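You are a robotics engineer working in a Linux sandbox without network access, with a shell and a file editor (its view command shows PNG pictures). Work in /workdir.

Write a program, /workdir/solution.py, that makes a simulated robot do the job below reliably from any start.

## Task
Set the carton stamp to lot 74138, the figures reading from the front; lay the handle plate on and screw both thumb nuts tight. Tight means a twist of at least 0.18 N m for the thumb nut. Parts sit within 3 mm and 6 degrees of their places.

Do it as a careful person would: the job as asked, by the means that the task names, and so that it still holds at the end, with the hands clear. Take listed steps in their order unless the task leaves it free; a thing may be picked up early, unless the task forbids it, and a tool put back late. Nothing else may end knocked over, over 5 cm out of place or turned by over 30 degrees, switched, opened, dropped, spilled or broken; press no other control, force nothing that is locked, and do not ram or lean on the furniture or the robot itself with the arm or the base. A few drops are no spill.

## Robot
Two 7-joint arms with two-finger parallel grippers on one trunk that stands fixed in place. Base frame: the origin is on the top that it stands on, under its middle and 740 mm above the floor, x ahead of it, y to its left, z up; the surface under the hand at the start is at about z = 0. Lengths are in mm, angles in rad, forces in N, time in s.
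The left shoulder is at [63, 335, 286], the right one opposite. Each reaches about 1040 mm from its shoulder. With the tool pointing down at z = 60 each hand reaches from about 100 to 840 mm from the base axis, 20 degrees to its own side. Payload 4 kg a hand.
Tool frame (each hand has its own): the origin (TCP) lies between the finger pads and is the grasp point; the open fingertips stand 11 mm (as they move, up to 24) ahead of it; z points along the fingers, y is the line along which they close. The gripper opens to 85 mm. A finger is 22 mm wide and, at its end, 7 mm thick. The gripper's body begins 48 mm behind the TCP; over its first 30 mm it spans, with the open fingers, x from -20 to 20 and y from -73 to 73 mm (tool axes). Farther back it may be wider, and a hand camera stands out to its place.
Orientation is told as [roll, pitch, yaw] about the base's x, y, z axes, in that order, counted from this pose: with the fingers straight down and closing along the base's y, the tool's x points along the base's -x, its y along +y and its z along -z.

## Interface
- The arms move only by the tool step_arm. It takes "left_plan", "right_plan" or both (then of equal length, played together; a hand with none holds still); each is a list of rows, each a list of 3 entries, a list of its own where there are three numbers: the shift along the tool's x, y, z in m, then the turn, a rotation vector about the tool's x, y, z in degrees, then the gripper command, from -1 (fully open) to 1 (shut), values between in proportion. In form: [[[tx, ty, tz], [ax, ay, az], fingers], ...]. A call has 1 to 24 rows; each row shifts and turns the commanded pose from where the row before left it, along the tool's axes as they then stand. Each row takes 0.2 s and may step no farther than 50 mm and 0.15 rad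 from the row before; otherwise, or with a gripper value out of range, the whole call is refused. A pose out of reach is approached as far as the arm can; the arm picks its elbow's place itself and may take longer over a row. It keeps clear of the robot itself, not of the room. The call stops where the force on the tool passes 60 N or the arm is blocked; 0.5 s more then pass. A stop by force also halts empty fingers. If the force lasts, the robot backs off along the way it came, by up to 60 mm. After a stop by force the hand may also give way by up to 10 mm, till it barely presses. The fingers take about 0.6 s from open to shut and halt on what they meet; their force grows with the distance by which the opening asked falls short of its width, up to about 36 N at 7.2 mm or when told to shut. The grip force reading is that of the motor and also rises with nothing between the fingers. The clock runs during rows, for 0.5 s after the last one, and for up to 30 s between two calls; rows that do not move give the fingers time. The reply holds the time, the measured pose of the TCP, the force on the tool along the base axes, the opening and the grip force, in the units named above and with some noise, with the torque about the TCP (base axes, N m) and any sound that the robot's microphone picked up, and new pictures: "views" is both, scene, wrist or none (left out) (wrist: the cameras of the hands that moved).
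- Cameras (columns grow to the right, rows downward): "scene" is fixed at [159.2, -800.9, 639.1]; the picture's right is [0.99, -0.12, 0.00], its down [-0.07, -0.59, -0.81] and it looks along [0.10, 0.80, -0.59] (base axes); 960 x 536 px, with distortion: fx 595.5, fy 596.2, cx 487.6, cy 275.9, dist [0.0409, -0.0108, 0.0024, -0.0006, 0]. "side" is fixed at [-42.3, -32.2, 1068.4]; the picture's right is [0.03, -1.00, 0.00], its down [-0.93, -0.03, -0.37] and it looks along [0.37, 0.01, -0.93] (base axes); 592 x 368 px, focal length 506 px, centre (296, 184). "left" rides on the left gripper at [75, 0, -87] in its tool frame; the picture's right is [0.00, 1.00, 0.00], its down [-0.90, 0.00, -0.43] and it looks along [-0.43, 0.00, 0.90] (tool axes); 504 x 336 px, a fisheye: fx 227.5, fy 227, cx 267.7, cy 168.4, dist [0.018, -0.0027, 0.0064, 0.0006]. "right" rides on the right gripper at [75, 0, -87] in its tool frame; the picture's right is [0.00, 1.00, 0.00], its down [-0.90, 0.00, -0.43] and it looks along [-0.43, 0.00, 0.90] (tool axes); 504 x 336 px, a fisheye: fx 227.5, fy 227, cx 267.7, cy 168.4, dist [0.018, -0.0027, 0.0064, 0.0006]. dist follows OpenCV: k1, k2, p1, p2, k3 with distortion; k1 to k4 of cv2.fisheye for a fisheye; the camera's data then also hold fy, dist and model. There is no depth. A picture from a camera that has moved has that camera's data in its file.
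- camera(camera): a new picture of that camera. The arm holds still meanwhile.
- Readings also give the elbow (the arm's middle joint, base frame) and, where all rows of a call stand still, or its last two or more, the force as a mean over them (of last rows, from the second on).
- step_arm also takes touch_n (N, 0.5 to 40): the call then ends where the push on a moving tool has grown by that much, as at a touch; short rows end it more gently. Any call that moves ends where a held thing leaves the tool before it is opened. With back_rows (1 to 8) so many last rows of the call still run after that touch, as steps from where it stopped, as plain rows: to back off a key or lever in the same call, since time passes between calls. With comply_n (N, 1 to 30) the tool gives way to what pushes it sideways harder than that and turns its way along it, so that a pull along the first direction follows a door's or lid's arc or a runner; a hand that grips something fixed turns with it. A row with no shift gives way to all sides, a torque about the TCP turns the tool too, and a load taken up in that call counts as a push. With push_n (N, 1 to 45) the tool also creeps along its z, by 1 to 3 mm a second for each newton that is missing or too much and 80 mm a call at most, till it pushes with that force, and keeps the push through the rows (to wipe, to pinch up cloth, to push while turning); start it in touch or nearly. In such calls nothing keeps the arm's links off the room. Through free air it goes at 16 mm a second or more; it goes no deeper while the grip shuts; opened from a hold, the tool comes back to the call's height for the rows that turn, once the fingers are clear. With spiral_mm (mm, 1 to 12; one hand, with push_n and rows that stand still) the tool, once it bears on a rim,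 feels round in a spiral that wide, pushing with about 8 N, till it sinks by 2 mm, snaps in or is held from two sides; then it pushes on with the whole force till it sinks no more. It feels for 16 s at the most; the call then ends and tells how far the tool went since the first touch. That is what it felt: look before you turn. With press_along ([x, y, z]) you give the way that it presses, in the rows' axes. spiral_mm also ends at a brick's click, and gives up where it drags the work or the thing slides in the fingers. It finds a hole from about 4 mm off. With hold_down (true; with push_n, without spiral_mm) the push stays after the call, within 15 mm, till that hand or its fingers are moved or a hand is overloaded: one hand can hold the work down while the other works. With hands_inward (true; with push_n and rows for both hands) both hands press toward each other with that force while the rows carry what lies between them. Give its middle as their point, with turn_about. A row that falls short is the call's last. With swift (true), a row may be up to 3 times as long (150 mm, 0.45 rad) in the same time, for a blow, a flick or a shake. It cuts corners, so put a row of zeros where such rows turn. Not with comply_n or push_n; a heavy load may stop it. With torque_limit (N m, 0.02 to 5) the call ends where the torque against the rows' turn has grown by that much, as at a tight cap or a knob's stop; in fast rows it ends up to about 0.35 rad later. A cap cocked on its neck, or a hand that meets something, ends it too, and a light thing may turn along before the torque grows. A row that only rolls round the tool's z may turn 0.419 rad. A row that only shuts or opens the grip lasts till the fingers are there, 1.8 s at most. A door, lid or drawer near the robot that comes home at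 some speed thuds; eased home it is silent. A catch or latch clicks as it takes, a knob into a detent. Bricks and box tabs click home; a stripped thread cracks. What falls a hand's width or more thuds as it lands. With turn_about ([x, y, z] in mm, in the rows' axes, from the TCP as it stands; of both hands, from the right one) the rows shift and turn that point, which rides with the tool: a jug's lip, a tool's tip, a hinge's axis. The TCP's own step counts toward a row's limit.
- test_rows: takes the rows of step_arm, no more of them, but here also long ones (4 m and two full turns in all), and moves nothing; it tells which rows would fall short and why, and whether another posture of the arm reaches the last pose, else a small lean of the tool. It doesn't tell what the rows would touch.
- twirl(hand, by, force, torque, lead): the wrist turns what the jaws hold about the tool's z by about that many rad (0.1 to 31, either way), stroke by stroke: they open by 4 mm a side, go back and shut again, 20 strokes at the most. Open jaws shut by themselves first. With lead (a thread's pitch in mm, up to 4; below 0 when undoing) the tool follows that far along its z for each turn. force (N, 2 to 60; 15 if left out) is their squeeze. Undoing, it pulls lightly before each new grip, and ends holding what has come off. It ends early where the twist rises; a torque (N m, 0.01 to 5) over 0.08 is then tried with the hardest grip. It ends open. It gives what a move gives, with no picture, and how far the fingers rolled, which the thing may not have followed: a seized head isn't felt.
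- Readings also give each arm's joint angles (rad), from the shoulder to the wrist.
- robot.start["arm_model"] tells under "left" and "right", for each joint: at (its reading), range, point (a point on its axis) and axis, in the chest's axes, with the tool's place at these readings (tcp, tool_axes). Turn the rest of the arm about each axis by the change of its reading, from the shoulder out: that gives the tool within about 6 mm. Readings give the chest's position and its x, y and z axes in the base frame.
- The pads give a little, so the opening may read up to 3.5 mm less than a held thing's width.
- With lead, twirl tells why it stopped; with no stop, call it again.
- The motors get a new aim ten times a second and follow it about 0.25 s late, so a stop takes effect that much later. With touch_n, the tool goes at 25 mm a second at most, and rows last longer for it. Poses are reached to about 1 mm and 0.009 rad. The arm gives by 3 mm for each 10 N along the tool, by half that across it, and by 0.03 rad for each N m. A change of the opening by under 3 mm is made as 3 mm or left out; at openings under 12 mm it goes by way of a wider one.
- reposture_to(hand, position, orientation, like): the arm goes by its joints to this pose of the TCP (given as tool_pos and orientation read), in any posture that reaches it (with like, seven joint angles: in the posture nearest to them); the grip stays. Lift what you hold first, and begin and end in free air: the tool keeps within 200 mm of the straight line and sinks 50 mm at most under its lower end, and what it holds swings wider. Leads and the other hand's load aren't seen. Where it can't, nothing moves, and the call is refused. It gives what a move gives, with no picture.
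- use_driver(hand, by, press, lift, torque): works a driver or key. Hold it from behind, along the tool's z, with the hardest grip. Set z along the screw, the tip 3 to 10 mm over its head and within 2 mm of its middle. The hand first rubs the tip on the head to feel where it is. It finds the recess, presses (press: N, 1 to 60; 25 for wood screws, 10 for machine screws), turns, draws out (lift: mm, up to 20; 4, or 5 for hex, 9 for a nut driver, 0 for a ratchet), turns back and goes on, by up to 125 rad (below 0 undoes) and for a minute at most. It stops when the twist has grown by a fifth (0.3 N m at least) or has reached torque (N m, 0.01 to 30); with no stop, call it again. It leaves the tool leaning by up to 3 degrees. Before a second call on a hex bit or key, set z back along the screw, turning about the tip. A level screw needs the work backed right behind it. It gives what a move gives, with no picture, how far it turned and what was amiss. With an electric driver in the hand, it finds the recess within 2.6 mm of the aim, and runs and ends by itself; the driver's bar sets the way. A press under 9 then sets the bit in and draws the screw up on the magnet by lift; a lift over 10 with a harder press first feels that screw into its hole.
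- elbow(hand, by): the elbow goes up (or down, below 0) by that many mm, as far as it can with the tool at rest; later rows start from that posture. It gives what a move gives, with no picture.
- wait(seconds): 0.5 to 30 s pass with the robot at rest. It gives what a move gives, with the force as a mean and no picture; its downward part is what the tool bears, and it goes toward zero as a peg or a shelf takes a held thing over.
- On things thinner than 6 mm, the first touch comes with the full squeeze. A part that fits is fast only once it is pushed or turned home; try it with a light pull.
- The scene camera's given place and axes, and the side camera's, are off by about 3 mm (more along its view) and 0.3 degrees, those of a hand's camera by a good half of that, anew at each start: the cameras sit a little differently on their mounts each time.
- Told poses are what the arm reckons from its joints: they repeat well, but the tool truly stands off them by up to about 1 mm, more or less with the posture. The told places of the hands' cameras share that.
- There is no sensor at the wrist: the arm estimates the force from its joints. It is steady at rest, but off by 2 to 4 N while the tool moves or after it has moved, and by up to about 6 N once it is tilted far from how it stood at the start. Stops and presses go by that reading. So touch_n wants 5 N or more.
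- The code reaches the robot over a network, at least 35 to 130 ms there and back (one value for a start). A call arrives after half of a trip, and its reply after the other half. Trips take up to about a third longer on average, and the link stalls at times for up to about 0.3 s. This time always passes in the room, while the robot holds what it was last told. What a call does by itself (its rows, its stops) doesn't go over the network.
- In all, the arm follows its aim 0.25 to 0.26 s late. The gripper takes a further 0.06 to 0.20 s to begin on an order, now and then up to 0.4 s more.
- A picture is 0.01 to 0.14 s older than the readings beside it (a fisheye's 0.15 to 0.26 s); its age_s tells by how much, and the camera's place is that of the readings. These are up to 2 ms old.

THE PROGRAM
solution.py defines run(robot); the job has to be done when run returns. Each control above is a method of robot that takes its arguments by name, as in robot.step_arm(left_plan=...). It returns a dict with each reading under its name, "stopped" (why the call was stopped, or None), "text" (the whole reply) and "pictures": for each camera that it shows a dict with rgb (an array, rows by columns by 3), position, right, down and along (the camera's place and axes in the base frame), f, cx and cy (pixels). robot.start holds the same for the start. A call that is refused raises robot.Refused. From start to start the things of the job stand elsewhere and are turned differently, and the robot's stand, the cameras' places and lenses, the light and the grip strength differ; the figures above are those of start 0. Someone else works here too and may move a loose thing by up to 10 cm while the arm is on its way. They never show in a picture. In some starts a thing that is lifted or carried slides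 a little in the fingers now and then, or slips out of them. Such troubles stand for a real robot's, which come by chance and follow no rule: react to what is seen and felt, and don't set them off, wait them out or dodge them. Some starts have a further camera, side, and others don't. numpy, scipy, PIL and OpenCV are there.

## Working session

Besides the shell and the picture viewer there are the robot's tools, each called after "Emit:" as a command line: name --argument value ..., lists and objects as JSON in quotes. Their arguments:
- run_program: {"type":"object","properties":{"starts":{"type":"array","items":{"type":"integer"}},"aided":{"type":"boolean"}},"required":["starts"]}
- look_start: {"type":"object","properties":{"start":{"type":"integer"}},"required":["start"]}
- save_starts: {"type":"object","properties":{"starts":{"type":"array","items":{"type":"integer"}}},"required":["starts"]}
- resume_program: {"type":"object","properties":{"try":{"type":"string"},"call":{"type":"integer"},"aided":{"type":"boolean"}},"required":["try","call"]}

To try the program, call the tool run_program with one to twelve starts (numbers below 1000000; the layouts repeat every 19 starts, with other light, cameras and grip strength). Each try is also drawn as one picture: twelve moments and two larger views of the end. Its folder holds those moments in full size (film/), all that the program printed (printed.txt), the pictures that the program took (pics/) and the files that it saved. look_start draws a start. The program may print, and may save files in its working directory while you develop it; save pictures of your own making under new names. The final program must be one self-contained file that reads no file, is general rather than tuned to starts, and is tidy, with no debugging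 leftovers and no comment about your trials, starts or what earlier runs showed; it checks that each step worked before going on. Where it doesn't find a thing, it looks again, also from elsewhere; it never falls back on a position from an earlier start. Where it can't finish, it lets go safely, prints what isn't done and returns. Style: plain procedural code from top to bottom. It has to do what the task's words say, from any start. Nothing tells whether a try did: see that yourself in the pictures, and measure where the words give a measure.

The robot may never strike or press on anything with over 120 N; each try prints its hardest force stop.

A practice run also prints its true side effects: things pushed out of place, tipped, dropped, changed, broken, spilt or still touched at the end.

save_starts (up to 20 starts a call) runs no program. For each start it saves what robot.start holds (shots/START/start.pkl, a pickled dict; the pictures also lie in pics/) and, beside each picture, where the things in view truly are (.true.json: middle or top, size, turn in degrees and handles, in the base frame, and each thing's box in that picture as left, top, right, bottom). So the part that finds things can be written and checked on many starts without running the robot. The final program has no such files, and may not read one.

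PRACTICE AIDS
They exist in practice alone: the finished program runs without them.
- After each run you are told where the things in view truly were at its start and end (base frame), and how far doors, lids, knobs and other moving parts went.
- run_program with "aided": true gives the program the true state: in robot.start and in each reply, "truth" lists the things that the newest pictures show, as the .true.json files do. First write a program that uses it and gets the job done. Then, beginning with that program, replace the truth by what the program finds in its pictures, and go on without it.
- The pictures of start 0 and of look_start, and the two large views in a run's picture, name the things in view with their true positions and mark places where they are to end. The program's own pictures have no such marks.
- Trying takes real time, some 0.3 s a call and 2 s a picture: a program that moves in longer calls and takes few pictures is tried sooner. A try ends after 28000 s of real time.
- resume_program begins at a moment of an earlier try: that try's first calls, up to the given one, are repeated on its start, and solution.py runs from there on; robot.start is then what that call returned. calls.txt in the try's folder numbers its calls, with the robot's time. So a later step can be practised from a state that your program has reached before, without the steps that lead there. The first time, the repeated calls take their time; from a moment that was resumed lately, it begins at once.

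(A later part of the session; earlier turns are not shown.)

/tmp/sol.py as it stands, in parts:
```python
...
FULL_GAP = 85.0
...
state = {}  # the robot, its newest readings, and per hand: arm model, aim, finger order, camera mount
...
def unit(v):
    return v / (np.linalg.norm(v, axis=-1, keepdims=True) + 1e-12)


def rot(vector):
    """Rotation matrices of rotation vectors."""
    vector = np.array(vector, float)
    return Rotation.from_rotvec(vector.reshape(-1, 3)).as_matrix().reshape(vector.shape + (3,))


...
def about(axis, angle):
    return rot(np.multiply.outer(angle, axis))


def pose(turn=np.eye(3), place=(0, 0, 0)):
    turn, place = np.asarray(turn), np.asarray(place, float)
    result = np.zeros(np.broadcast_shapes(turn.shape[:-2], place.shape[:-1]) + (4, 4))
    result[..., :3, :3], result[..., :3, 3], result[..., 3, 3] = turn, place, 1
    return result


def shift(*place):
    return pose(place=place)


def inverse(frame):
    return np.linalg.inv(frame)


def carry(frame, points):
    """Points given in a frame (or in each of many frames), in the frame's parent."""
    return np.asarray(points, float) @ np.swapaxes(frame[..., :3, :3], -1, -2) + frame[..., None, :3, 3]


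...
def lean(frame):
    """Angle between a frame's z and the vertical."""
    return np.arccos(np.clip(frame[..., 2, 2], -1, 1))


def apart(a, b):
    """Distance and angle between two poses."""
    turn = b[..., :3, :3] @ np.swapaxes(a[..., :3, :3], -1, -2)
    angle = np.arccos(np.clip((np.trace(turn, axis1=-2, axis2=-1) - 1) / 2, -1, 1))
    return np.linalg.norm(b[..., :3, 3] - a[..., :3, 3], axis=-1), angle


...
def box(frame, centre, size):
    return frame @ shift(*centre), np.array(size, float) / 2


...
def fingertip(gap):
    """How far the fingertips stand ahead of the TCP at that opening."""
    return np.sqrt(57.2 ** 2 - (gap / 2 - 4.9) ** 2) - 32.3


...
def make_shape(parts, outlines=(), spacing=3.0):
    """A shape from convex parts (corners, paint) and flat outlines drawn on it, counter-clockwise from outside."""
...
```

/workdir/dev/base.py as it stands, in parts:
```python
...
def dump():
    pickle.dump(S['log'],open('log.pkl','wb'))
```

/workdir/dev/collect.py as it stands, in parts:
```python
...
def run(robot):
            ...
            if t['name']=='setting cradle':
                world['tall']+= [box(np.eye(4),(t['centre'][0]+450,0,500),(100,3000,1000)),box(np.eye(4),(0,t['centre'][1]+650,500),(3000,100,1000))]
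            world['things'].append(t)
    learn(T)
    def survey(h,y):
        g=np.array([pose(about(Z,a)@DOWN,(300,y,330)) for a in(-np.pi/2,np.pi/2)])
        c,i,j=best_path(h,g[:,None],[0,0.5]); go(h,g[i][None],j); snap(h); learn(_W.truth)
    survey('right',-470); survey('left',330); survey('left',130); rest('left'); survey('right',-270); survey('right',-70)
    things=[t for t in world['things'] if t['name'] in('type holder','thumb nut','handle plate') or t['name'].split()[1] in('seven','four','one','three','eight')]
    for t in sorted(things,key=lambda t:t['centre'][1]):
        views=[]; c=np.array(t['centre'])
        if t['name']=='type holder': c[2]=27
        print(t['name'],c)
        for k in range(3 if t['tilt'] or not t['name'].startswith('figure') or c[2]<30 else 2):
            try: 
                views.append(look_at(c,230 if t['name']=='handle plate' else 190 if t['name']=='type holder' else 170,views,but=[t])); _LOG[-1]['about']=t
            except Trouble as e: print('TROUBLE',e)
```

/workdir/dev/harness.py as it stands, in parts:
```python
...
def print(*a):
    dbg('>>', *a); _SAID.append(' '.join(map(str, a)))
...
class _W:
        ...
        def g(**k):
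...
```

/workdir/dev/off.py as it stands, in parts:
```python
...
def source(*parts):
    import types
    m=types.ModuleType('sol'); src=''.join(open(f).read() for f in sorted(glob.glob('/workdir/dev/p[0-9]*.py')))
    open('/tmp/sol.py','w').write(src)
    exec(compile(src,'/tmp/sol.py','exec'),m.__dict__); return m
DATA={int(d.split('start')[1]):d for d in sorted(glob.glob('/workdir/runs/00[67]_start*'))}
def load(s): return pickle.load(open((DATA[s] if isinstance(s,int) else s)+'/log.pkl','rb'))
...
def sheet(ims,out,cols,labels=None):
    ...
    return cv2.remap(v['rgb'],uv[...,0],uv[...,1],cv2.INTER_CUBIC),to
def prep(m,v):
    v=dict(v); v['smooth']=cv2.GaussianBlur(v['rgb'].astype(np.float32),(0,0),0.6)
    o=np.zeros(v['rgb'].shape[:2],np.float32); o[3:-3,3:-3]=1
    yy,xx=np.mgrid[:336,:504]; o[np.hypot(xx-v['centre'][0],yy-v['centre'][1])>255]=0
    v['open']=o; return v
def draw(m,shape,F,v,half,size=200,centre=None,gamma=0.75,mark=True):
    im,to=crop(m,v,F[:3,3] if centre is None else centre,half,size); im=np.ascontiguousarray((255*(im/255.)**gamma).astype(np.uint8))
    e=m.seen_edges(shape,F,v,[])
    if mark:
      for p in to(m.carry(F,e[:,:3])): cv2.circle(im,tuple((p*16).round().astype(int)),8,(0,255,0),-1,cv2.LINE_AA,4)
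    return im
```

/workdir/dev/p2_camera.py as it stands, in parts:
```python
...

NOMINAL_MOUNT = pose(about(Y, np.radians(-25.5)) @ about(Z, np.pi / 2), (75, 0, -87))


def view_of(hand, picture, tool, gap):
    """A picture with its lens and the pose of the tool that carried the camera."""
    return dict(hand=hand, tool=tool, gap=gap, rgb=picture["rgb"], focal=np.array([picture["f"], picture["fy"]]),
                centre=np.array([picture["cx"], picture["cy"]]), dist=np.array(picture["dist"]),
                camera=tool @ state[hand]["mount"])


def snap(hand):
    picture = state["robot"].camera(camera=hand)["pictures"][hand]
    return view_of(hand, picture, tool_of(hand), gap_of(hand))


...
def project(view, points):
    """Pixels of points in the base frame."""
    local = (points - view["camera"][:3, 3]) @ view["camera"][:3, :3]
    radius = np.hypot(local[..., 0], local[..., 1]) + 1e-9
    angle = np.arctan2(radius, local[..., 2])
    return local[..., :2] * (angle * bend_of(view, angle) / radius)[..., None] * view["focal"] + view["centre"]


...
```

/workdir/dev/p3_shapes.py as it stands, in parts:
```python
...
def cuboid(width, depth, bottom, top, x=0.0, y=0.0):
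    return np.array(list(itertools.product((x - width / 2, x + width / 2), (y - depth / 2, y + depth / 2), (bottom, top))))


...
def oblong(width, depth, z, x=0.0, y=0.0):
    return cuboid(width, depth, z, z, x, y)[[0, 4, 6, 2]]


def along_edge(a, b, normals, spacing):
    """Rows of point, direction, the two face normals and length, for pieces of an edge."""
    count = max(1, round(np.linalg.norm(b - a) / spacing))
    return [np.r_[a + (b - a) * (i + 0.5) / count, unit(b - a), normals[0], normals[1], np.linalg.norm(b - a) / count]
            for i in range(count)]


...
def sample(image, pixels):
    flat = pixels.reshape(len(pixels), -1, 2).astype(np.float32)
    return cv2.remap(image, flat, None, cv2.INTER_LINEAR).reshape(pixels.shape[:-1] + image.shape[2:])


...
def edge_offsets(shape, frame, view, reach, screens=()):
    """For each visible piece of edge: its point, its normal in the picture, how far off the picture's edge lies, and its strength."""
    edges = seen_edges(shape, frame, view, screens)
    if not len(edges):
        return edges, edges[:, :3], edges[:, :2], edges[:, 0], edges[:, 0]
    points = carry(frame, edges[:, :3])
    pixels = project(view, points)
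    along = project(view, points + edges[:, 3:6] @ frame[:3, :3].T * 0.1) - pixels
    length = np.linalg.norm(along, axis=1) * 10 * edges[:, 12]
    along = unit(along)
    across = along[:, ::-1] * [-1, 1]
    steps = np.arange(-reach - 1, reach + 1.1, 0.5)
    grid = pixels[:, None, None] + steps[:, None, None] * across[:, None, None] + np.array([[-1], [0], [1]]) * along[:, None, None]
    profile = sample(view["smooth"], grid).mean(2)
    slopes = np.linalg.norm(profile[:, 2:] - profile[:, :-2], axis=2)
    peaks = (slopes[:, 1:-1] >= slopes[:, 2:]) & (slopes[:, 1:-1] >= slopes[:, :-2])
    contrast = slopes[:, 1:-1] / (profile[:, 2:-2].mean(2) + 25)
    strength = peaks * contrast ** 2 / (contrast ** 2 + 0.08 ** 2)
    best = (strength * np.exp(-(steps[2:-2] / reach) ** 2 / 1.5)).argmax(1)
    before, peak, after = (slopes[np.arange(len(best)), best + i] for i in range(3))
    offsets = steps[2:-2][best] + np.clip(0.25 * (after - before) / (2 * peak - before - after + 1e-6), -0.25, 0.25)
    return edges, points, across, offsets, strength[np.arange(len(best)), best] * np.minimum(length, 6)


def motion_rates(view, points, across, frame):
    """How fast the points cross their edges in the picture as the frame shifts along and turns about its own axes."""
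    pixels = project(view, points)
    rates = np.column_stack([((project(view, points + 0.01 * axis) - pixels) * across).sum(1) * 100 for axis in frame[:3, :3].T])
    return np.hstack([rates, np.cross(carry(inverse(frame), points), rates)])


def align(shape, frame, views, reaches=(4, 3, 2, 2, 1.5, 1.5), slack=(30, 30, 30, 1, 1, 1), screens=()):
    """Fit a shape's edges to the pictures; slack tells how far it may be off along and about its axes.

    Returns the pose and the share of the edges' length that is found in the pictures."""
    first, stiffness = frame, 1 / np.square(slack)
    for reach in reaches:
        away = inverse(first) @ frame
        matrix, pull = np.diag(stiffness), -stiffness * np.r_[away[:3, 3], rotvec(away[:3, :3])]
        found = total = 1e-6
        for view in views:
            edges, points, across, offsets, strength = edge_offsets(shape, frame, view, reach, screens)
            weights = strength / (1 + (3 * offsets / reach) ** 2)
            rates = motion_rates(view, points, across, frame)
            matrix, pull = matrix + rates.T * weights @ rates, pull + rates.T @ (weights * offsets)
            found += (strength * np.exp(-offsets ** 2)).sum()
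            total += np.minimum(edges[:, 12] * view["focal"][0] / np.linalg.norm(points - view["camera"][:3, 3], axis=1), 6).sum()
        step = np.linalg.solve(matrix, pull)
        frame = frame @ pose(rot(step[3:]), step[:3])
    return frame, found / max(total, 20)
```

View /workdir/v1.png

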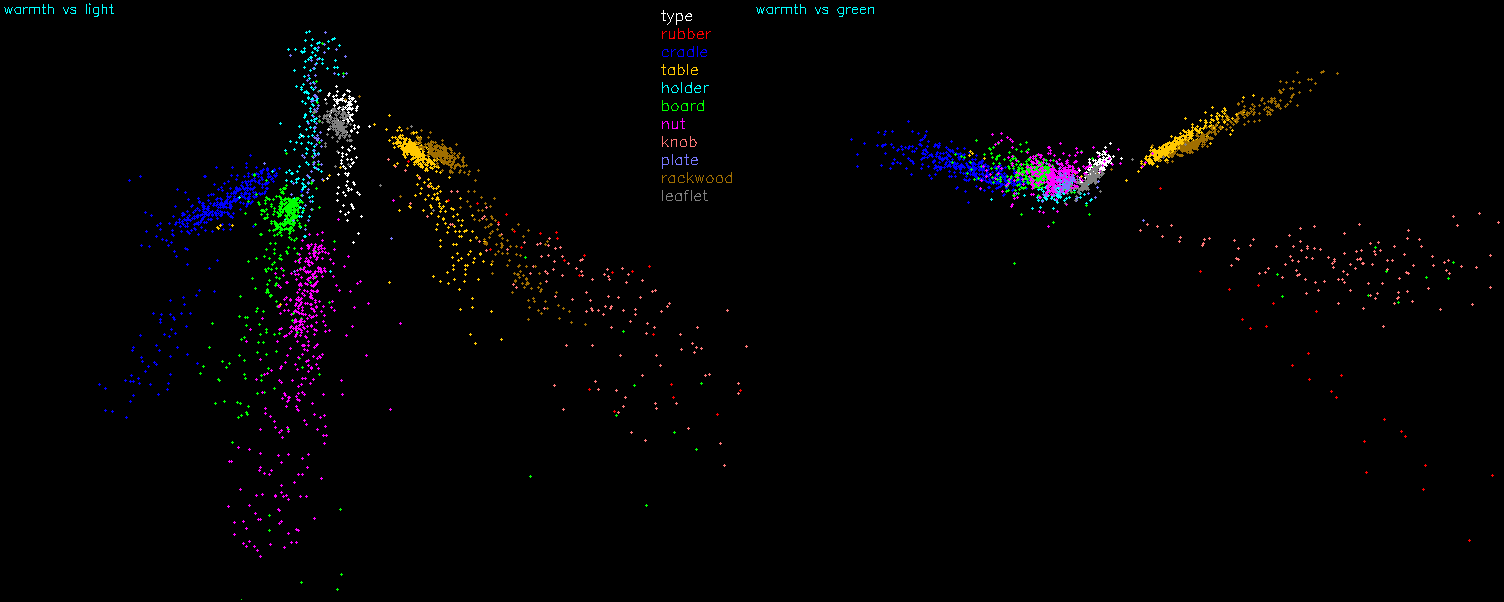

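```bash
cd /workdir; python - <<'E'
s=open('dev/p2_camera.py').read()
a=s.index('def view_of'); b=s.index('def snap')
s=s[:a]+'''PAINTS = ("wood", "ivory", "red", "blue", "slate", "dark", "steel", "paper")


def above(values, limit, width):
    return np.clip((values - limit) / width, -1, 1)


def paint_maps(rgb):
    """How much each pixel looks like each paint, from -1 to 1; colours are judged against the wooden table."""
    logs = np.log(cv2.GaussianBlur(rgb.astype(np.float32), (0, 0), 0.9) + 4)
    red, green, blue = np.moveaxis(logs, 2, 0)
    colours = np.dstack([red - blue, green - (red + blue) / 2, logs.mean(2)])
    table = colours[20:200:3, 70:440:3].reshape(-1, 3)
    table = table[(table[:, 2] > 3.6) & (table[:, 1] > 0.02)]
    if len(table) > 50:
        table = table[table[:, 0] > np.percentile(table[:, 0], 85) - 0.22]
        colours -= np.median(table[table[:, 2] >= np.median(table[:, 2])], 0)
    warmth, green, light = np.moveaxis(colours, 2, 0)
    disc = cv2.getStructuringElement(cv2.MORPH_ELLIPSE, (7, 7))
    unprinted = cv2.morphologyEx(light, cv2.MORPH_CLOSE, disc)
    around = cv2.morphologyEx(light, cv2.MORPH_CLOSE, np.ones((45, 45), np.uint8))
    reddish = np.minimum(above(0.15 * warmth - green, 0.13, 0.05), above(light, -2.6, 0.3))
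    grey = above(-warmth, 0.13 + 0.1 * np.minimum(light, 0), 0.06)
    maps = dict(wood=[-grey, -reddish, above(light, -2.2, 0.3)],
                ivory=[grey, above(warmth, -0.35, 0.05), above(unprinted, -0.85, 0.25), -reddish],
                red=[reddish],
                blue=[above(-warmth, 0.48 - 0.13 * np.minimum(light, 0), 0.06), above(-green, -0.12, 0.05)],
                slate=[above(-warmth, 0.22, 0.08), above(-light, 0.05, 0.12), above(-green, -0.12, 0.05)],
                dark=[above(-warmth, 0.0, 0.12), above(-light, 0.5, 0.15), above(around - light, 0.25, 0.2)],
                steel=[grey, above(warmth, -0.5, 0.06), above(light, -0.45 + 0.5 * above(-warmth, 0.42, 0.05).clip(0), 0.25)],
                paper=[grey, above(unprinted, -0.45, 0.25), above(warmth, -0.45, 0.05)])
    return np.dstack([np.min(maps[paint], 0) for paint in PAINTS])


def finger_boxes(gap):
    """The parts of the hand that its camera sees, in the tool frame."""
    tip, boxes = fingertip(gap), [box(np.eye(4), (0, 0, -90), (50, 90, 76))]
    for side in (1, -1):
        knee, hip = np.array([0, side * (gap / 2 + 16), tip - 44]), np.array([0, side * 45, -75])
        boxes += [box(np.eye(4), (0, side * (gap / 2 + 4), tip - 19), (23, 9, 39)),
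                  box(np.eye(4), (0, side * (gap / 2 + 10), tip - 26), (20, 10, 36)),
                  box(np.eye(4), (knee + hip) / 2, (42, abs(knee[1] - hip[1]) + 36, knee[2] - hip[2] + 20))]
    return boxes


def view_of(hand, picture, tool, gap):
    """A picture with its lens, the pose of the tool that carried the camera, and maps made from it."""
    rgb = picture["rgb"]
    view = dict(hand=hand, tool=tool, gap=gap, rgb=rgb, focal=np.array([picture["f"], picture["fy"]]),
                centre=np.array([picture["cx"], picture["cy"]]), dist=np.array(picture["dist"]),
                camera=state[hand]["mount"], smooth=cv2.GaussianBlur(rgb.astype(np.float32), (0, 0), 0.6))
    lens = cv2.circle(np.zeros(rgb.shape[:2], np.uint8), view["centre"].astype(int), 250, 1, -1)
    lens = cv2.erode(lens, np.ones((7, 7), np.uint8), borderValue=0)
    for frame, half in finger_boxes(gap):
        corners = carry(frame, cuboid(2, 2, -1, 1) * half)
        outline = project(view, np.linspace(corners[:, None], corners, 5).reshape(-1, 3))
        cv2.fillConvexPoly(lens, cv2.convexHull(outline.round().astype(np.int32)), 0)
    view.update(open=lens.astype(np.float32), paints=paint_maps(rgb) * lens[..., None], camera=tool @ state[hand]["mount"])
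    return view


'''+s[b:]
s=s.replace("(75, 0, -87))\n\n\nPAINTS","(75, 0, -87))\nPAINTS")
open('dev/p2_camera.py','w').write(s)
E
cat >> dev/p3_shapes.py <<'E'
def calibrate(hand, views):
    """Find how the camera really sits on its hand from where it sees the open finger pads."""
    tip, edges = fingertip(FULL_GAP) - 0.7, []
    for side in (1, -1):
        line = np.array([(10, 49.9, tip - 8), (10, 49.9, tip), (10, 42.2, tip), (-10, 42.2, tip), (-10, 42.2, tip - 30)]) * [1, side, 1]
        for a, b in zip(line, line[1:]):
            edges += along_edge(a, b, (-Z, -Z), 1.5)
    pads = dict(edges=np.array(edges), planes=[])
    own = [dict(view, camera=NOMINAL_MOUNT, open=np.ones_like(view["open"])) for view in views]
    fits = [align(pads, shift(*guess), own, (5, 4, 3, 2, 1.5, 1.5), (5, 5, 5, 1e-4, 1e-4, 1e-4))
            for guess in ((0, 0, 0), *cuboid(4, 4, -2, 2))]
    state[hand]["mount"] = inverse(max(fits, key=lambda fit: fit[1])[0]) @ NOMINAL_MOUNT
    for view in views:
        view["camera"] = view["tool"] @ state[hand]["mount"]


def paint_score(shape, frames, views):
    """For many poses of a shape, how well the pictures show its paints where its faces would be."""
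    patches, channel = shape["patches"], np.array([PAINTS.index(paint) for paint in shape["paints"]])
    points = carry(frames, patches[:, :3]).astype(np.float32)
    normals = (patches[:, 3:6] @ np.swapaxes(frames[:, :3, :3], 1, 2)).astype(np.float32)
    doubt = 0.25 + 0.75 * normals[..., 2].clip(0)  # upright faces take on the table's colour
    total = 0
    for view in views:
        facing = np.einsum("hpi,hpi->hp", unit(view["camera"][:3, 3].astype(np.float32) - points), normals).clip(0)
        height, width = view["open"].shape
        column, row = np.moveaxis(project(view, points).round().astype(int).clip(0, (width - 1, height - 1)), 2, 0)
        match = view["paints"][row, column, channel]
        total = total + (facing * np.where(match < 0, 1.4 * doubt * match, match)) @ patches[:, 6]
    return total / len(views) / (patches[:, 6].sum() / 4)


def lowest(shape, frames):
    return (frames[..., 2, :3] @ np.vstack(shape["corners"]).T).min(-1) + frames[..., 2, 3]


def search(shape, frames, views, step, turn, count=8):
    """From many guesses, climb to the few distinct poses that suit the pictures' paints best."""
    random = np.random.default_rng(0)
    scores = np.concatenate([paint_score(shape, frames[i:i + 1000], views) for i in range(0, len(frames), 1000)])
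    for keep, scale in ((160, 1), (120, 1), (90, 0.7), (60, 0.7), (45, 0.5), (36, 0.4), (30, 0.3), (30, 0.2)):
        best = np.argsort(-scores)[:keep]
        frames, scores = frames[best], scores[best]
        trials = np.repeat(frames[:, None], 7, 1)
        trials[..., :3, 3] += random.normal(size=trials.shape[:2] + (3,)) * step * scale
        trials[..., :3, :3] = rot(random.normal(size=trials.shape[:2] + (3,)) * turn * scale) @ trials[..., :3, :3]
        trials[..., 2, 3] -= np.minimum(lowest(shape, trials) + 1, 0)
        tried = paint_score(shape, trials.reshape(-1, 4, 4), views).reshape(len(frames), -1)
        better = tried.max(1) > scores
        frames[better], scores[better] = trials[better, tried[better].argmax(1)], tried[better].max(1)
    found = []
    for frame in frames[np.argsort(-scores)]:
        if all(apart(frame, other)[0] > 1.5 * np.max(step) or apart(frame, other)[1] > 2 * np.max(turn) for other in found):
            found.append(frame)
    return found[:count]


E
python - <<'E'
s=open('/workdir/dev/off.py').read()
a=s.index('def prep'); b=s.index('def draw')
s=s[:a]+'''def views_of(m,L,pick=None):
    """rebuild all views (or those picked) with calibrated mounts"""
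    for h in m.HANDS: m.state[h]=dict(mount=m.NOMINAL_MOUNT)
    def mk(v): return m.view_of(v['hand'],dict(rgb=v['rgb'],f=v['focal'][0],fy=v['focal'][1],cx=v['centre'][0],cy=v['centre'][1],dist=v['dist']),v['tool'],v['gap'])
    for h in m.HANDS:
        vs=[mk(e['view']) for e in [e for e in L['log'] if e['view']['hand']==h and e['view']['gap']>84][:3]]
        if vs: m.calibrate(h,vs)
    for i,e in enumerate(L['log']):
        if pick is None or pick(i,e): e['v']=mk(e['view'])
    return [e for e in L['log'] if 'v' in e]
def groups(es):
    G={}
    for e in es:
        if 'about' in e: G.setdefault((e['about']['name'],tuple(e['about']['centre'])),[]).append(e)
    return [(g[0]['about'],[e['v'] for e in g]) for g in G.values()]
'''+s[b:]
s=s.replace("(255*(im/255.)**gamma)","(255*(np.clip(im,0,255)/255.)**gamma)")
open('/workdir/dev/off.py','w').write(s)
E
cat > /tmp/a.py <<'E'
import sys,time; sys.path.insert(0,'dev')
from off import *
m=source()
ims=[];lab=[]
for s,k in((4,2),(5,9),(3,6),(9,8)):
    L=load(s); t=time.time(); es=views_of(m,L,lambda i,e:i==k); print(time.time()-t,[m.state[h]['mount'][:3,3] for h in m.HANDS])
    v=es[0]['v']; ims.append(v['rgb']*(0.5+0.5*v['open'][...,None]));lab.append(s)
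    for ch in(('ivory','red','blue'),('steel','slate','dark')):
        ims.append(128+127*v['paints'][...,[m.PAINTS.index(c) for c in ch]]);lab.append(ch)
sheet(ims,'v1.png',3,lab)
E
python /tmp/a.py
```

```text
0.3917231559753418 [array([ 75.71,  -0.13, -86.58]), array([ 72.41,  -1.28, -85.18])]
0.3452579975128174 [array([ 74.11,   1.74, -87.31]), array([ 75.83,   1.72, -87.17])]
0.3383960723876953 [array([ 74.44,  -0.58, -87.9 ]), array([ 72.56,   2.9 , -83.17])]
0.345935583114624 [array([ 74.54,   0.91, -87.43]), array([ 73.49,   2.11, -83.43])]
```

View /workdir/v1.png

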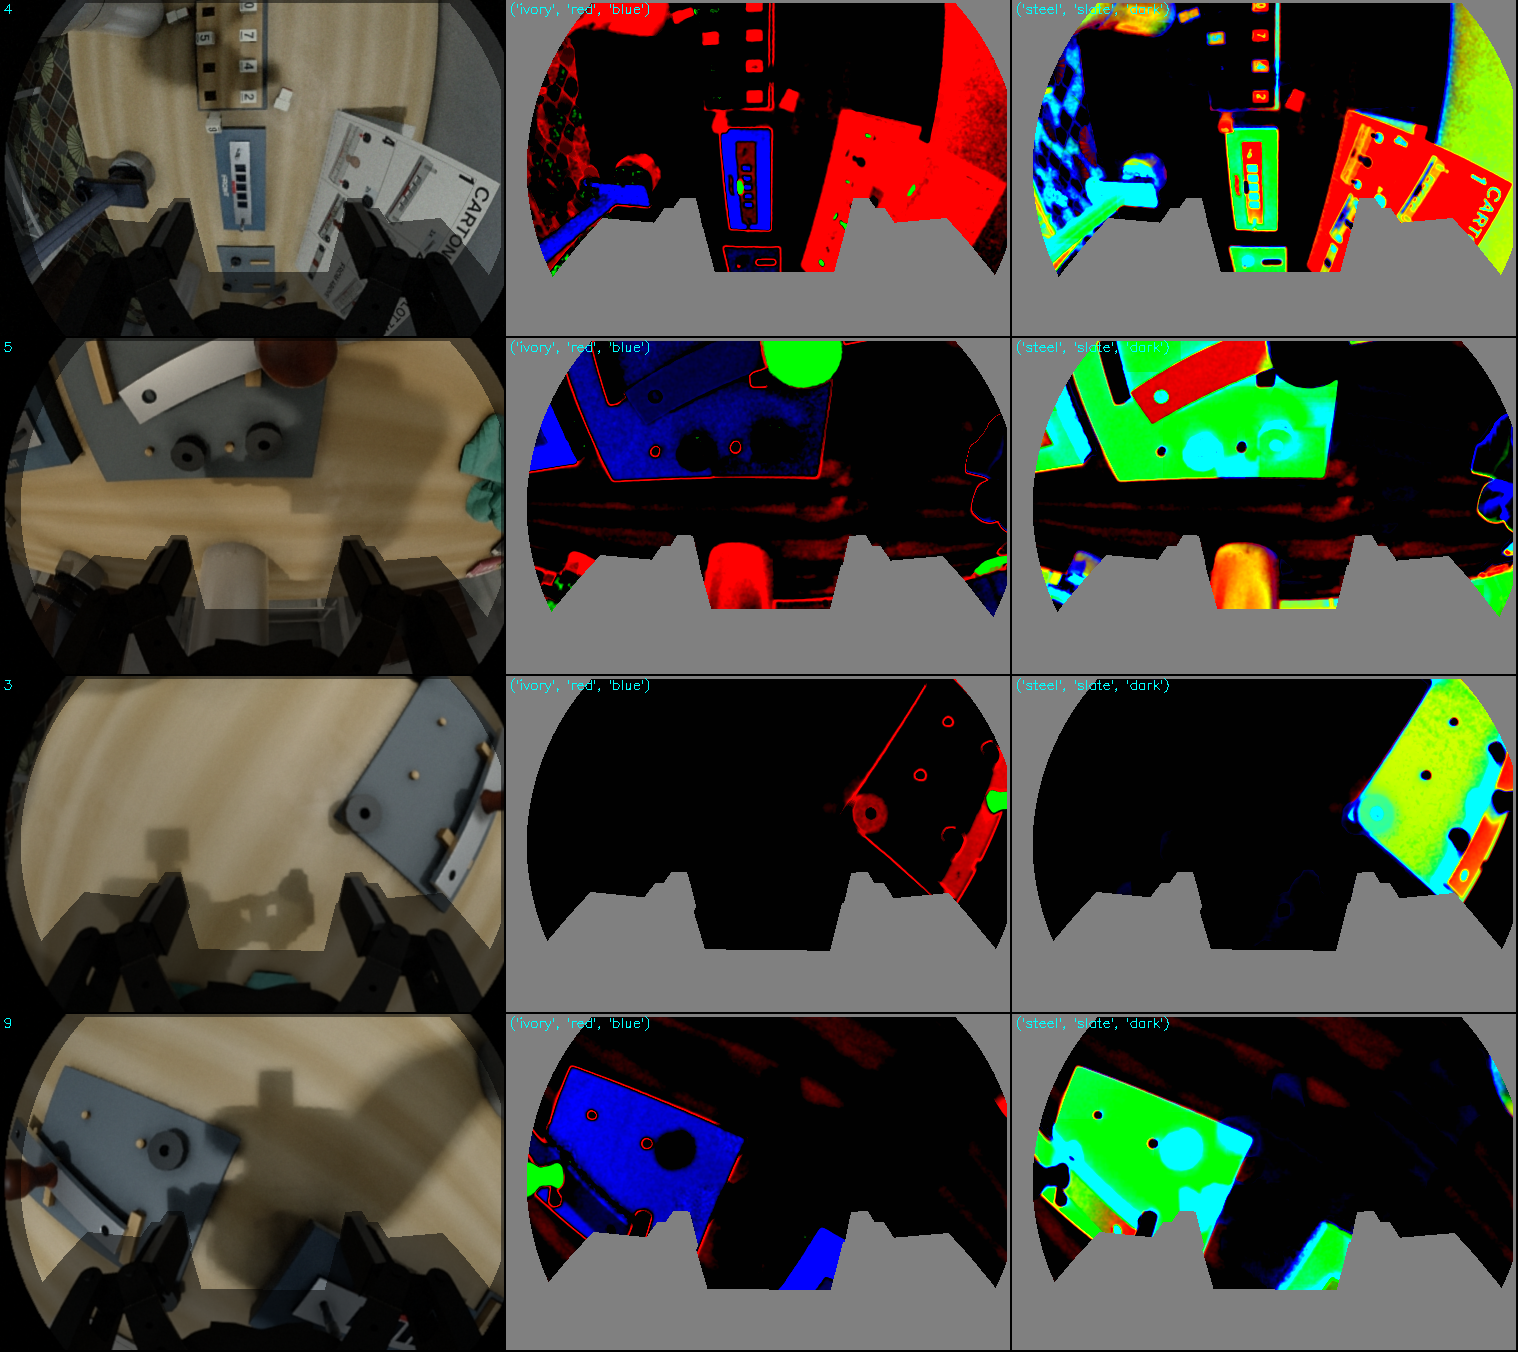

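```bash
cd /workdir; python - <<'E'
s=open('dev/p2_camera.py').read()
a=s.index('def paint_maps'); b=s.index('    disc =')
s=s[:a]+'''def colours_of(rgb):
    """Warmth, greenness and lightness of each pixel."""
    red, green, blue = np.moveaxis(np.log(cv2.GaussianBlur(rgb.astype(np.float32), (0, 0), 0.9) + 4), 2, 0)
    return np.dstack([red - blue, green - (red + blue) / 2, (red + green + blue) / 3])


def table_colour(pictures):
    """The colour of the well-lit table, which fills most of the pictures."""
    colours = np.vstack([colours_of(picture["rgb"])[20:200:3, 90:420:3].reshape(-1, 3) for picture in pictures])
    colours = colours[colours[:, 2] > np.percentile(colours[:, 2], 40)]
    return np.median(colours[colours[:, 0] > np.percentile(colours[:, 0], 80) - 0.15], 0)


def paint_maps(rgb, table):
    """How much each pixel looks like each paint, from -1 to 1; colours are judged against the table's."""
    warmth, green, light = np.moveaxis(colours_of(rgb) - table.astype(np.float32), 2, 0)
    lit = light[(np.abs(warmth) < 0.09) & (light > -0.7)]
    light = light - (np.percentile(lit, 65) if len(lit) > 3000 else 0)
'''+s[b:]
s=s.replace("paint_maps(rgb) *",'paint_maps(rgb, state[hand]["table"]) *')
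s=s.replace("(0, 0, -90), (50, 90, 76))]","(0, 0, -95), (44, 90, 66))]").replace("(42, abs(knee[1] - hip[1]) + 36, knee[2] - hip[2] + 20)","(36, abs(knee[1] - hip[1]) + 28, knee[2] - hip[2] + 12)")
open('dev/p2_camera.py','w').write(s)
s=open('dev/off.py').read()
s=s.replace("        vs=[mk(e['view']) for e in [e for e in L['log'] if e['view']['hand']==h and e['view']['gap']>84][:3]]\n","        vs=[e['view'] for e in L['log'] if e['view']['hand']==h and e['view']['gap']>84][:3]\n        if vs: m.state[h]['table']=m.table_colour(vs)\n        vs=[mk(v) for v in vs]\n")
open('dev/off.py','w').write(s)
E
cat > /tmp/t.py <<'E'
import sys,time; sys.path.insert(0,'dev')
from off import *
m=source()
def tshape(hw=20,hd=26,hh=18,sw=15.4,sd=19.4,rub=1.5):
    return m.make_shape([(m.cuboid(hw,hd,19.5-hh,19.5),'ivory'),(m.cuboid(sw,sd,-19.5+rub,19.5-hh),'ivory'),(m.cuboid(sw-1,sd-1,-19.5,-19.5+rub),'red')])
T=tshape(); print(len(T['patches']),len(T['edges']))
turns=[m.about(m.Z,y) for y in np.arange(12)*np.pi/12]
turns+=[t@m.about(m.X,np.pi) for t in turns]
turns+=[m.about(m.Z,y)@m.about(a,t) for y in np.arange(18)*np.pi/9 for a in(m.X,m.Y) for t in np.radians([40,90,140])]
turns=np.array(turns)
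rng=np.random.default_rng(1)
ims=[];lab=[];R=[]
for s in DATA:
    L=load(s); es=views_of(m,L,lambda i,e:e.get('about',{}).get('name','').startswith('figure'))
    for t,vs in groups(es):
        t0=time.time()
        c=np.array(t['centre'])+rng.normal(size=3)*4
        fr=m.pose(turns[:,None],c+np.vstack([np.zeros(3),m.cuboid(12,12,-5,5)])).reshape(-1,4,4)
        fr[:,2,3]-=np.minimum(m.lowest(T,fr),0)
        cand=m.search(T,fr,vs,3,0.15)
        fits=[m.align(T,F,vs) for F in cand]
        ps=m.paint_score(T,np.array([f[0] for f in fits]),vs)
        k=np.argmax([f[1]+.5*p for f,p in zip(fits,ps)]);F,q=fits[k]
        R.append((s,t,F,q))
        err=F[:3,3]-t['centre']
        if t['centre'][2]<30 or np.abs(err).max()>1.6 or m.lean(F)>0.06:
          print(s,t['name'][7:-5],t['tilt'],f"{np.degrees(m.lean(F)):.0f}",err,f"q{q:.2f} p{ps[k]:.2f} k{k} {time.time()-t0:.1f}s")
          ims.append(draw(m,T,F,vs[0],34,150));lab.append(f"{s} {t['name'][7:-5]}")
sheet(ims,'v1.png',10,lab); pickle.dump(R,open('/tmp/types.pkl','wb'))
E
python /tmp/t.py
```

```text
205 160
0 eight 0 4 [ 1.79  1.37 -1.51] q0.53 p0.24 k1 0.3s
0 four 0 6 [ 0.25 -1.53 -2.9 ] q0.33 p0.27 k0 0.3s
0 three 90 92 [-0.7   0.51  0.02] q0.43 p0.71 k0 0.5s
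0 seven 90 91 [ 0.75 -0.6  -2.34] q0.39 p0.64 k0 0.5s
0 one 90 89 [-0.36  1.92 -0.23] q0.44 p0.53 k0 0.4s
2 eight 90 89 [-0.22  0.78 -1.24] q0.47 p0.61 k0 0.5s
2 four 0 5 [ 0.87  1.31 -0.5 ] q0.42 p0.19 k7 0.3s
2 three 0 10 [-4.02  0.85 -1.21] q0.32 p0.17 k6 0.3s
2 seven 0 5 [-1.92 -1.27 -3.45] q0.49 p0.25 k0 0.3s
2 one 180 178 [-0.09 -0.32 -1.8 ] q0.40 p0.01 k0 0.4s
1 eight 0 10 [-1.75  0.16 -3.55] q0.31 p0.25 k4 0.3s
1 one 180 178 [-0.14 -0.37 -1.4 ] q0.47 p-0.07 k0 0.4s
1 four 0 3 [-0.22  1.51 -0.61] q0.46 p0.23 k3 0.3s
1 three 90 91 [-1.04  0.54 -1.12] q0.52 p0.63 k0 0.5s
1 seven 90 91 [ 0.26 -0.2  -0.96] q0.55 p0.62 k0 0.5s
10 seven 37 36 [ 0.82 -0.23 -1.58] q0.54 p0.63 k0 0.5s
10 eight 0 6 [ 0.17  2.71 -1.5 ] q0.33 p0.23 k0 0.3s
10 three 0 10 [-0.42  2.19 -3.47] q0.47 p0.25 k3 0.3s
10 four 90 91 [ 0.8   0.46 -0.5 ] q0.48 p0.41 k0 0.5s
10 one 0 10 [ 1.74 -0.59  0.23] q0.28 p0.28 k0 0.5s
11 eight 0 2 [ 1.46  1.41 -5.37] q0.45 p0.22 k3 0.3s
11 four 0 4 [-3.74  2.69 -3.19] q0.40 p0.19 k3 0.3s
11 three 0 1 [-0.75 -0.12 -4.17] q0.36 p0.19 k4 0.3s
11 seven 0 5 [-3.22 -1.26 -4.25] q0.45 p0.27 k1 0.3s
11 one 0 1 [-2.29  0.63 -2.86] q0.42 p0.26 k0 0.3s
12 four 0 1 [-0.66  0.41 -1.8 ] q0.41 p0.29 k1 0.5s
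12 eight 0 73 [ 1.02 -1.86 -1.77] q0.38 p0.25 k4 0.3s
12 seven 90 91 [-0.27  0.2  -1.55] q0.59 p0.67 k0 0.5s
12 one 0 1 [ 0.3  -0.22 -1.57] q0.42 p0.25 k2 0.5s
12 three 90 91 [-1.1  -1.07 -1.45] q0.53 p0.37 k0 0.3s
14 four 0 12 [-2.61  1.05  0.12] q0.33 p0.25 k3 0.4s
14 three 0 2 [ 0.02 -1.05 -2.11] q0.42 p0.28 k1 0.3s
14 seven 0 5 [-1.81 -0.59 -2.16] q0.39 p0.23 k1 0.3s
14 eight 90 90 [-0.05  0.35 -1.59] q0.46 p0.65 k0 0.5s
14 one 180 179 [ 0.81 -0.1  -1.87] q0.35 p-0.13 k0 0.5s
15 seven 37 43 [-0.91 -2.18 -1.69] q0.30 p0.62 k0 0.5s
15 eight 0 6 [ 0.47 -2.79 -2.97] q0.38 p0.35 k2 0.3s
15 four 0 13 [ 0.85 -4.55 -5.36] q0.31 p0.22 k1 0.3s
15 three 0 3 [ 0.4  -1.45 -1.73] q0.45 p0.23 k1 0.3s
15 one 90 90 [ 1.94 -0.4  -2.39] q0.38 p0.63 k0 0.5s
3 one 85 86 [ 0.89 -0.67 -1.6 ] q0.50 p0.64 k0 0.5s
3 eight 0 16 [ 1.06  5.32 -3.99] q0.43 p0.29 k1 0.3s
3 three 0 4 [-0.41  1.17 -1.99] q0.43 p0.24 k0 0.3s
3 four 0 0 [ 0.18  0.2  -1.46] q0.46 p0.25 k6 0.3s
4 eight 37 37 [ 1.02  0.17 -1.69] q0.43 p0.62 k0 0.5s
4 three 90 89 [0.15 1.84 0.85] q0.39 p0.53 k0 0.4s
4 four 0 13 [-2.03 -4.87 -5.46] q0.36 p0.31 k0 0.3s
5 four 0 0 [ 0.11  0.24 -0.87] q0.47 p0.31 k1 0.4s
5 eight 90 91 [-0.61  0.1  -1.84] q0.55 p0.66 k0 0.4s
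5 three 81 84 [ 0.38  0.16 -1.87] q0.47 p0.34 k3 0.5s
5 seven 0 4 [-0.22  1.36 -1.73] q0.44 p0.31 k0 0.3s
5 one 90 91 [ 0.13  1.44 -1.5 ] q0.37 p0.43 k0 0.5s
6 eight 0 3 [-2.77  1.46 -1.59] q0.41 p0.19 k3 0.3s
6 four 90 91 [ 0.61  1.06 -0.49] q0.48 p0.60 k0 0.5s
6 seven 180 179 [ 0.01  0.4  -0.86] q0.48 p0.02 k5 0.5s
6 one 0 6 [-1.27  2.75 -1.99] q0.38 p0.23 k3 0.3s
6 three 90 91 [-0.57  0.57 -1.64] q0.43 p0.61 k0 0.5s
7 eight 90 90 [-1.28 -0.14 -1.92] q0.50 p0.66 k0 0.5s
7 three 90 91 [ 0.33 -0.16 -1.43] q0.41 p0.64 k0 0.5s
7 four 180 132 [  0.23 -17.86   3.38] q0.18 p0.32 k4 0.5s
7 seven 0 9 [-0.76 -1.6  -1.93] q0.31 p0.27 k0 0.3s
7 one 0 3 [-0.76  1.09 -3.24] q0.38 p0.38 k0 0.3s
9 eight 0 16 [-0.13 -5.1  -7.86] q0.41 p0.29 k1 0.3s
9 three 0 15 [-3.2  -0.31 -2.54] q0.36 p0.21 k7 0.3s
9 four 90 90 [-0.76  0.41 -0.68] q0.43 p0.50 k0 0.5s
9 seven 81 81 [ 1.69 -0.63  0.85] q0.32 p0.47 k0 0.5s
9 one 0 9 [-6.06  2.68 -1.62] q0.30 p0.32 k0 0.3s
```

View /workdir/v1.png

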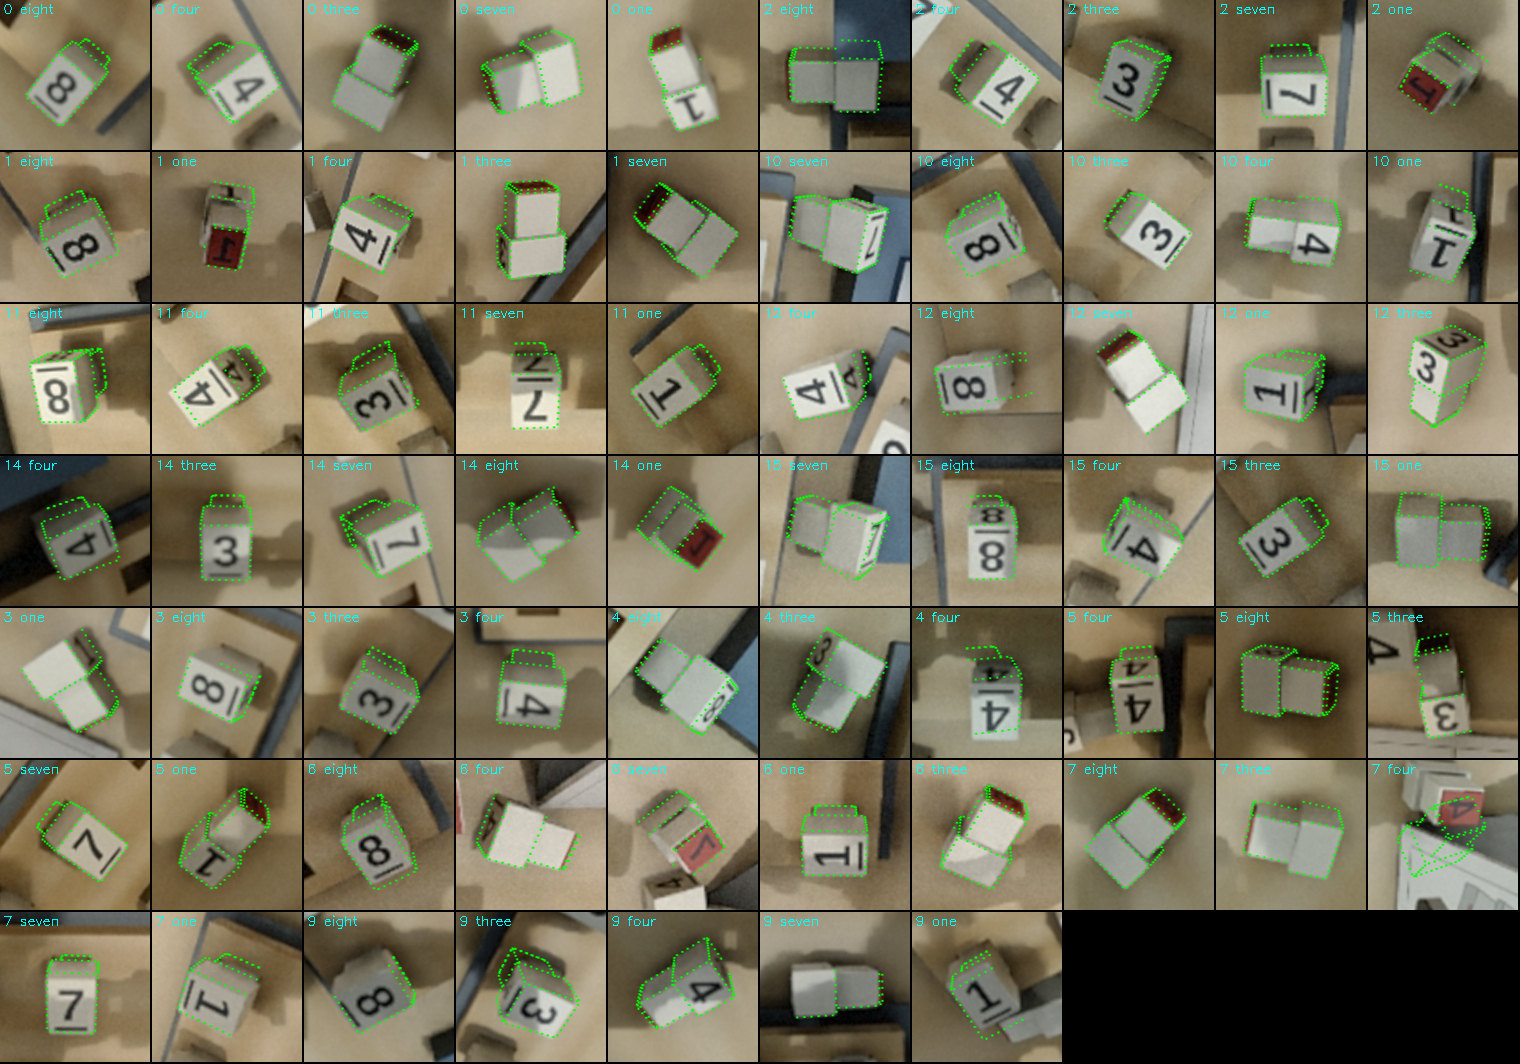

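```bash
cd /workdir; python - <<'E'
s=open('dev/p2_camera.py').read()
s=s.replace('''    lens = cv2.circle''','''    view["unprinted"] = cv2.morphologyEx(view["smooth"], cv2.MORPH_CLOSE, DISC)
    lens = cv2.circle''')
s=s.replace('''    disc = cv2.getStructuringElement(cv2.MORPH_ELLIPSE, (7, 7))
''','').replace("MORPH_CLOSE, disc)","MORPH_CLOSE, DISC)").replace('PAINTS = (','DISC = cv2.getStructuringElement(cv2.MORPH_ELLIPSE, (9, 9))\nPAINTS = (')
open('dev/p2_camera.py','w').write(s)
s=open('dev/p3_shapes.py').read()
s=s.replace('sample(view["smooth"], grid)','sample(view["unprinted" if shape.get("printed") else "smooth"], grid)')
s=s.replace("weights = strength / (1","weights = 0.1 * strength / (1")
open('dev/p3_shapes.py','w').write(s)
E
cat > /tmp/d.py <<'E'
import sys,time; sys.path.insert(0,'dev')
from off import *
m=source()
def tshape(p):
    hw,hd,top,hb,sw,sd,sb,rw,rd,rb=p
    return dict(m.make_shape([(m.cuboid(hw,hd,hb,top),'ivory'),(m.cuboid(sw,sd,sb,hb),'ivory'),(m.cuboid(rw,rd,rb,sb),'red')],spacing=2),printed=PR)
R=pickle.load(open('/tmp/types.pkl','rb'))
items=[]
for s in DATA:
    L=load(s); es=views_of(m,L,lambda i,e:e.get('about',{}).get('name','').startswith('figure') and e['about']['tilt']>30)
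    for t,vs in groups(es):
        for v in vs: del v['paints']
        F=[r[2] for r in R if r[0]==s and r[1]==t][0]
        if np.abs(F[:3,3]-t['centre']).max()<4: items.append([s,t,vs,F])
for PR in (True,False):
  p=np.array([20,26,19.5,1.5,15.4,19.4,-18,14.4,18.4,-19.5])
  for it in range(5):
    T=tshape(p); A=np.eye(10)*.5; A[2,2]=1e6; b=np.zeros(10); errs=[];qs=[]
    for I in items:
        s,t,vs,F=I; F,q=m.align(T,F,vs,(2,1.5,1.5)); I[3]=F; errs.append(F[:3,3]-t['centre']); qs.append(q)
        J=[];r=[];w=[]
        for v in vs:
            ed,pts,ac,off,st=m.edge_offsets(T,F,v,1.5); rt=m.motion_rates(v,pts,ac,F); D=np.zeros((len(ed),10))
            for i,(e,rr) in enumerate(zip(ed,rt)):
                part=0 if (abs(e[0])>p[4]/2+.1 or abs(e[1])>p[5]/2+.1) else 1 if (abs(e[0])>p[7]/2+.01 or abs(e[1])>p[8]/2+.01) else 2
                for n in(e[6:9],e[9:12]):
                    k=np.abs(n).argmax()
                    if k<2: D[i,(0,4,7)[part]+k]+=rr[k]*n[k]/2
                    else: D[i,((3,2),(6,3),(9,6))[part][int(n[2]>0)]]+=rr[2]
            J.append(np.hstack([rt,D]));r.append(off);w.append(st/(1+(2*off)**2))
        J=np.vstack(J);r=np.concatenate(r);w=np.concatenate(w); N=J.T*w@J; g=J.T@(w*r); Ni=np.linalg.inv(N[:6,:6])
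        A+=N[6:,6:]-N[6:,:6]@Ni@N[:6,6:]; b+=g[6:]-N[6:,:6]@Ni@g[:6]
    p=p+np.linalg.solve(A,b); p[7]=min(p[7],p[4]-.1); p[8]=min(p[8],p[5]-.1)
  print(p,np.mean(errs,0),np.std(errs,0),np.mean(qs))
H=m.make_shape([(m.cuboid(192,36.2,-3,0),'steel')],[m.oblong(16.5,20.4,0,x=21*i) for i in range(-2,3)])
C=m.make_shape([(m.cuboid(236,96,-.5,0),'blue')],spacing=6)
for s in DATA:
    L=load(s); es=views_of(m,L,lambda i,e:e.get('about',{}).get('name','')=='type holder')
    for t,vs in groups(es):
        c=np.array(t['centre']);c[2]=27;F0=m.pose(m.about(m.Z,-np.pi/2),c)
        print(s,m.align(H,F0,vs)[0][:3,3]-c,m.align(C,m.shift(0,0,-4)@F0,vs,(3,2,2,1.5,1.5),(30,30,30,.001,.001,1))[0][:3,3]-c)
E
python /tmp/d.py
```

```text
Traceback (most recent call last):
  File "/tmp/d.py", line 13, in <module>
    F=[r[2] for r in R if r[0]==s and r[1]==t][0]
                                      ^^^^^^^
ValueError: The truth value of an array with more than one element is ambiguous. Use a.any() or a.all()
```

```bash
cd /workdir; sed -i "s/r\[0\]==s and r\[1\]==t\]/r[0]==s and r[1]['name']==t['name']]/" /tmp/d.py; python /tmp/d.py
```

```text
[ 19.    25.63  19.5    2.03  15.22  19.54 -17.33  14.46  18.46 -18.54] [ 0.17  0.16 -1.18] [0.75 0.74 0.94] 0.3636852499769184
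[ 19.06  25.73  19.5    1.85  15.24  19.71 -17.58  14.01  18.1  -19.49] [ 0.11  0.16 -1.09] [0.68 0.76 0.93] 0.4893906645485389
0 [ 0.1  -0.71 -0.17] [-0.14 -0.29 -5.7 ]
2 [-0.03  0.22  0.56] [-0.18  0.25 -4.64]
1 [-0.01  0.35  0.01] [-0.21  0.36 -5.19]
10 [ 0.39 -0.04 -0.12] [ 0.63 -0.14 -5.32]
11 [ 0.42  0.54 -2.23] [ 0.41 -0.13 -6.59]
12 [-0.08  0.56 -0.23] [-0.21  1.05 -5.23]
14 [ 0.25  0.33 -0.41] [ 0.52  0.38 -5.85]
15 [ 0.26 -0.93 -0.54] [ 0.53 -0.89 -5.67]
3 [ 0.02  0.33 -0.3 ] [ 0.33  0.29 -5.71]
4 [-0.1   0.05  0.61] [ 0.01  0.08 -4.81]
5 [-0.03  0.14 -0.2 ] [ 0.32  0.28 -5.11]
6 [-0.09  0.77  0.73] [ 0.08  1.16 -4.39]
7 [-0.34 -0.08  0.09] [-0.74 -0.12 -5.13]
9 [-0.07 -0.51 -2.11] [-0.01 -1.37 -6.98]
```

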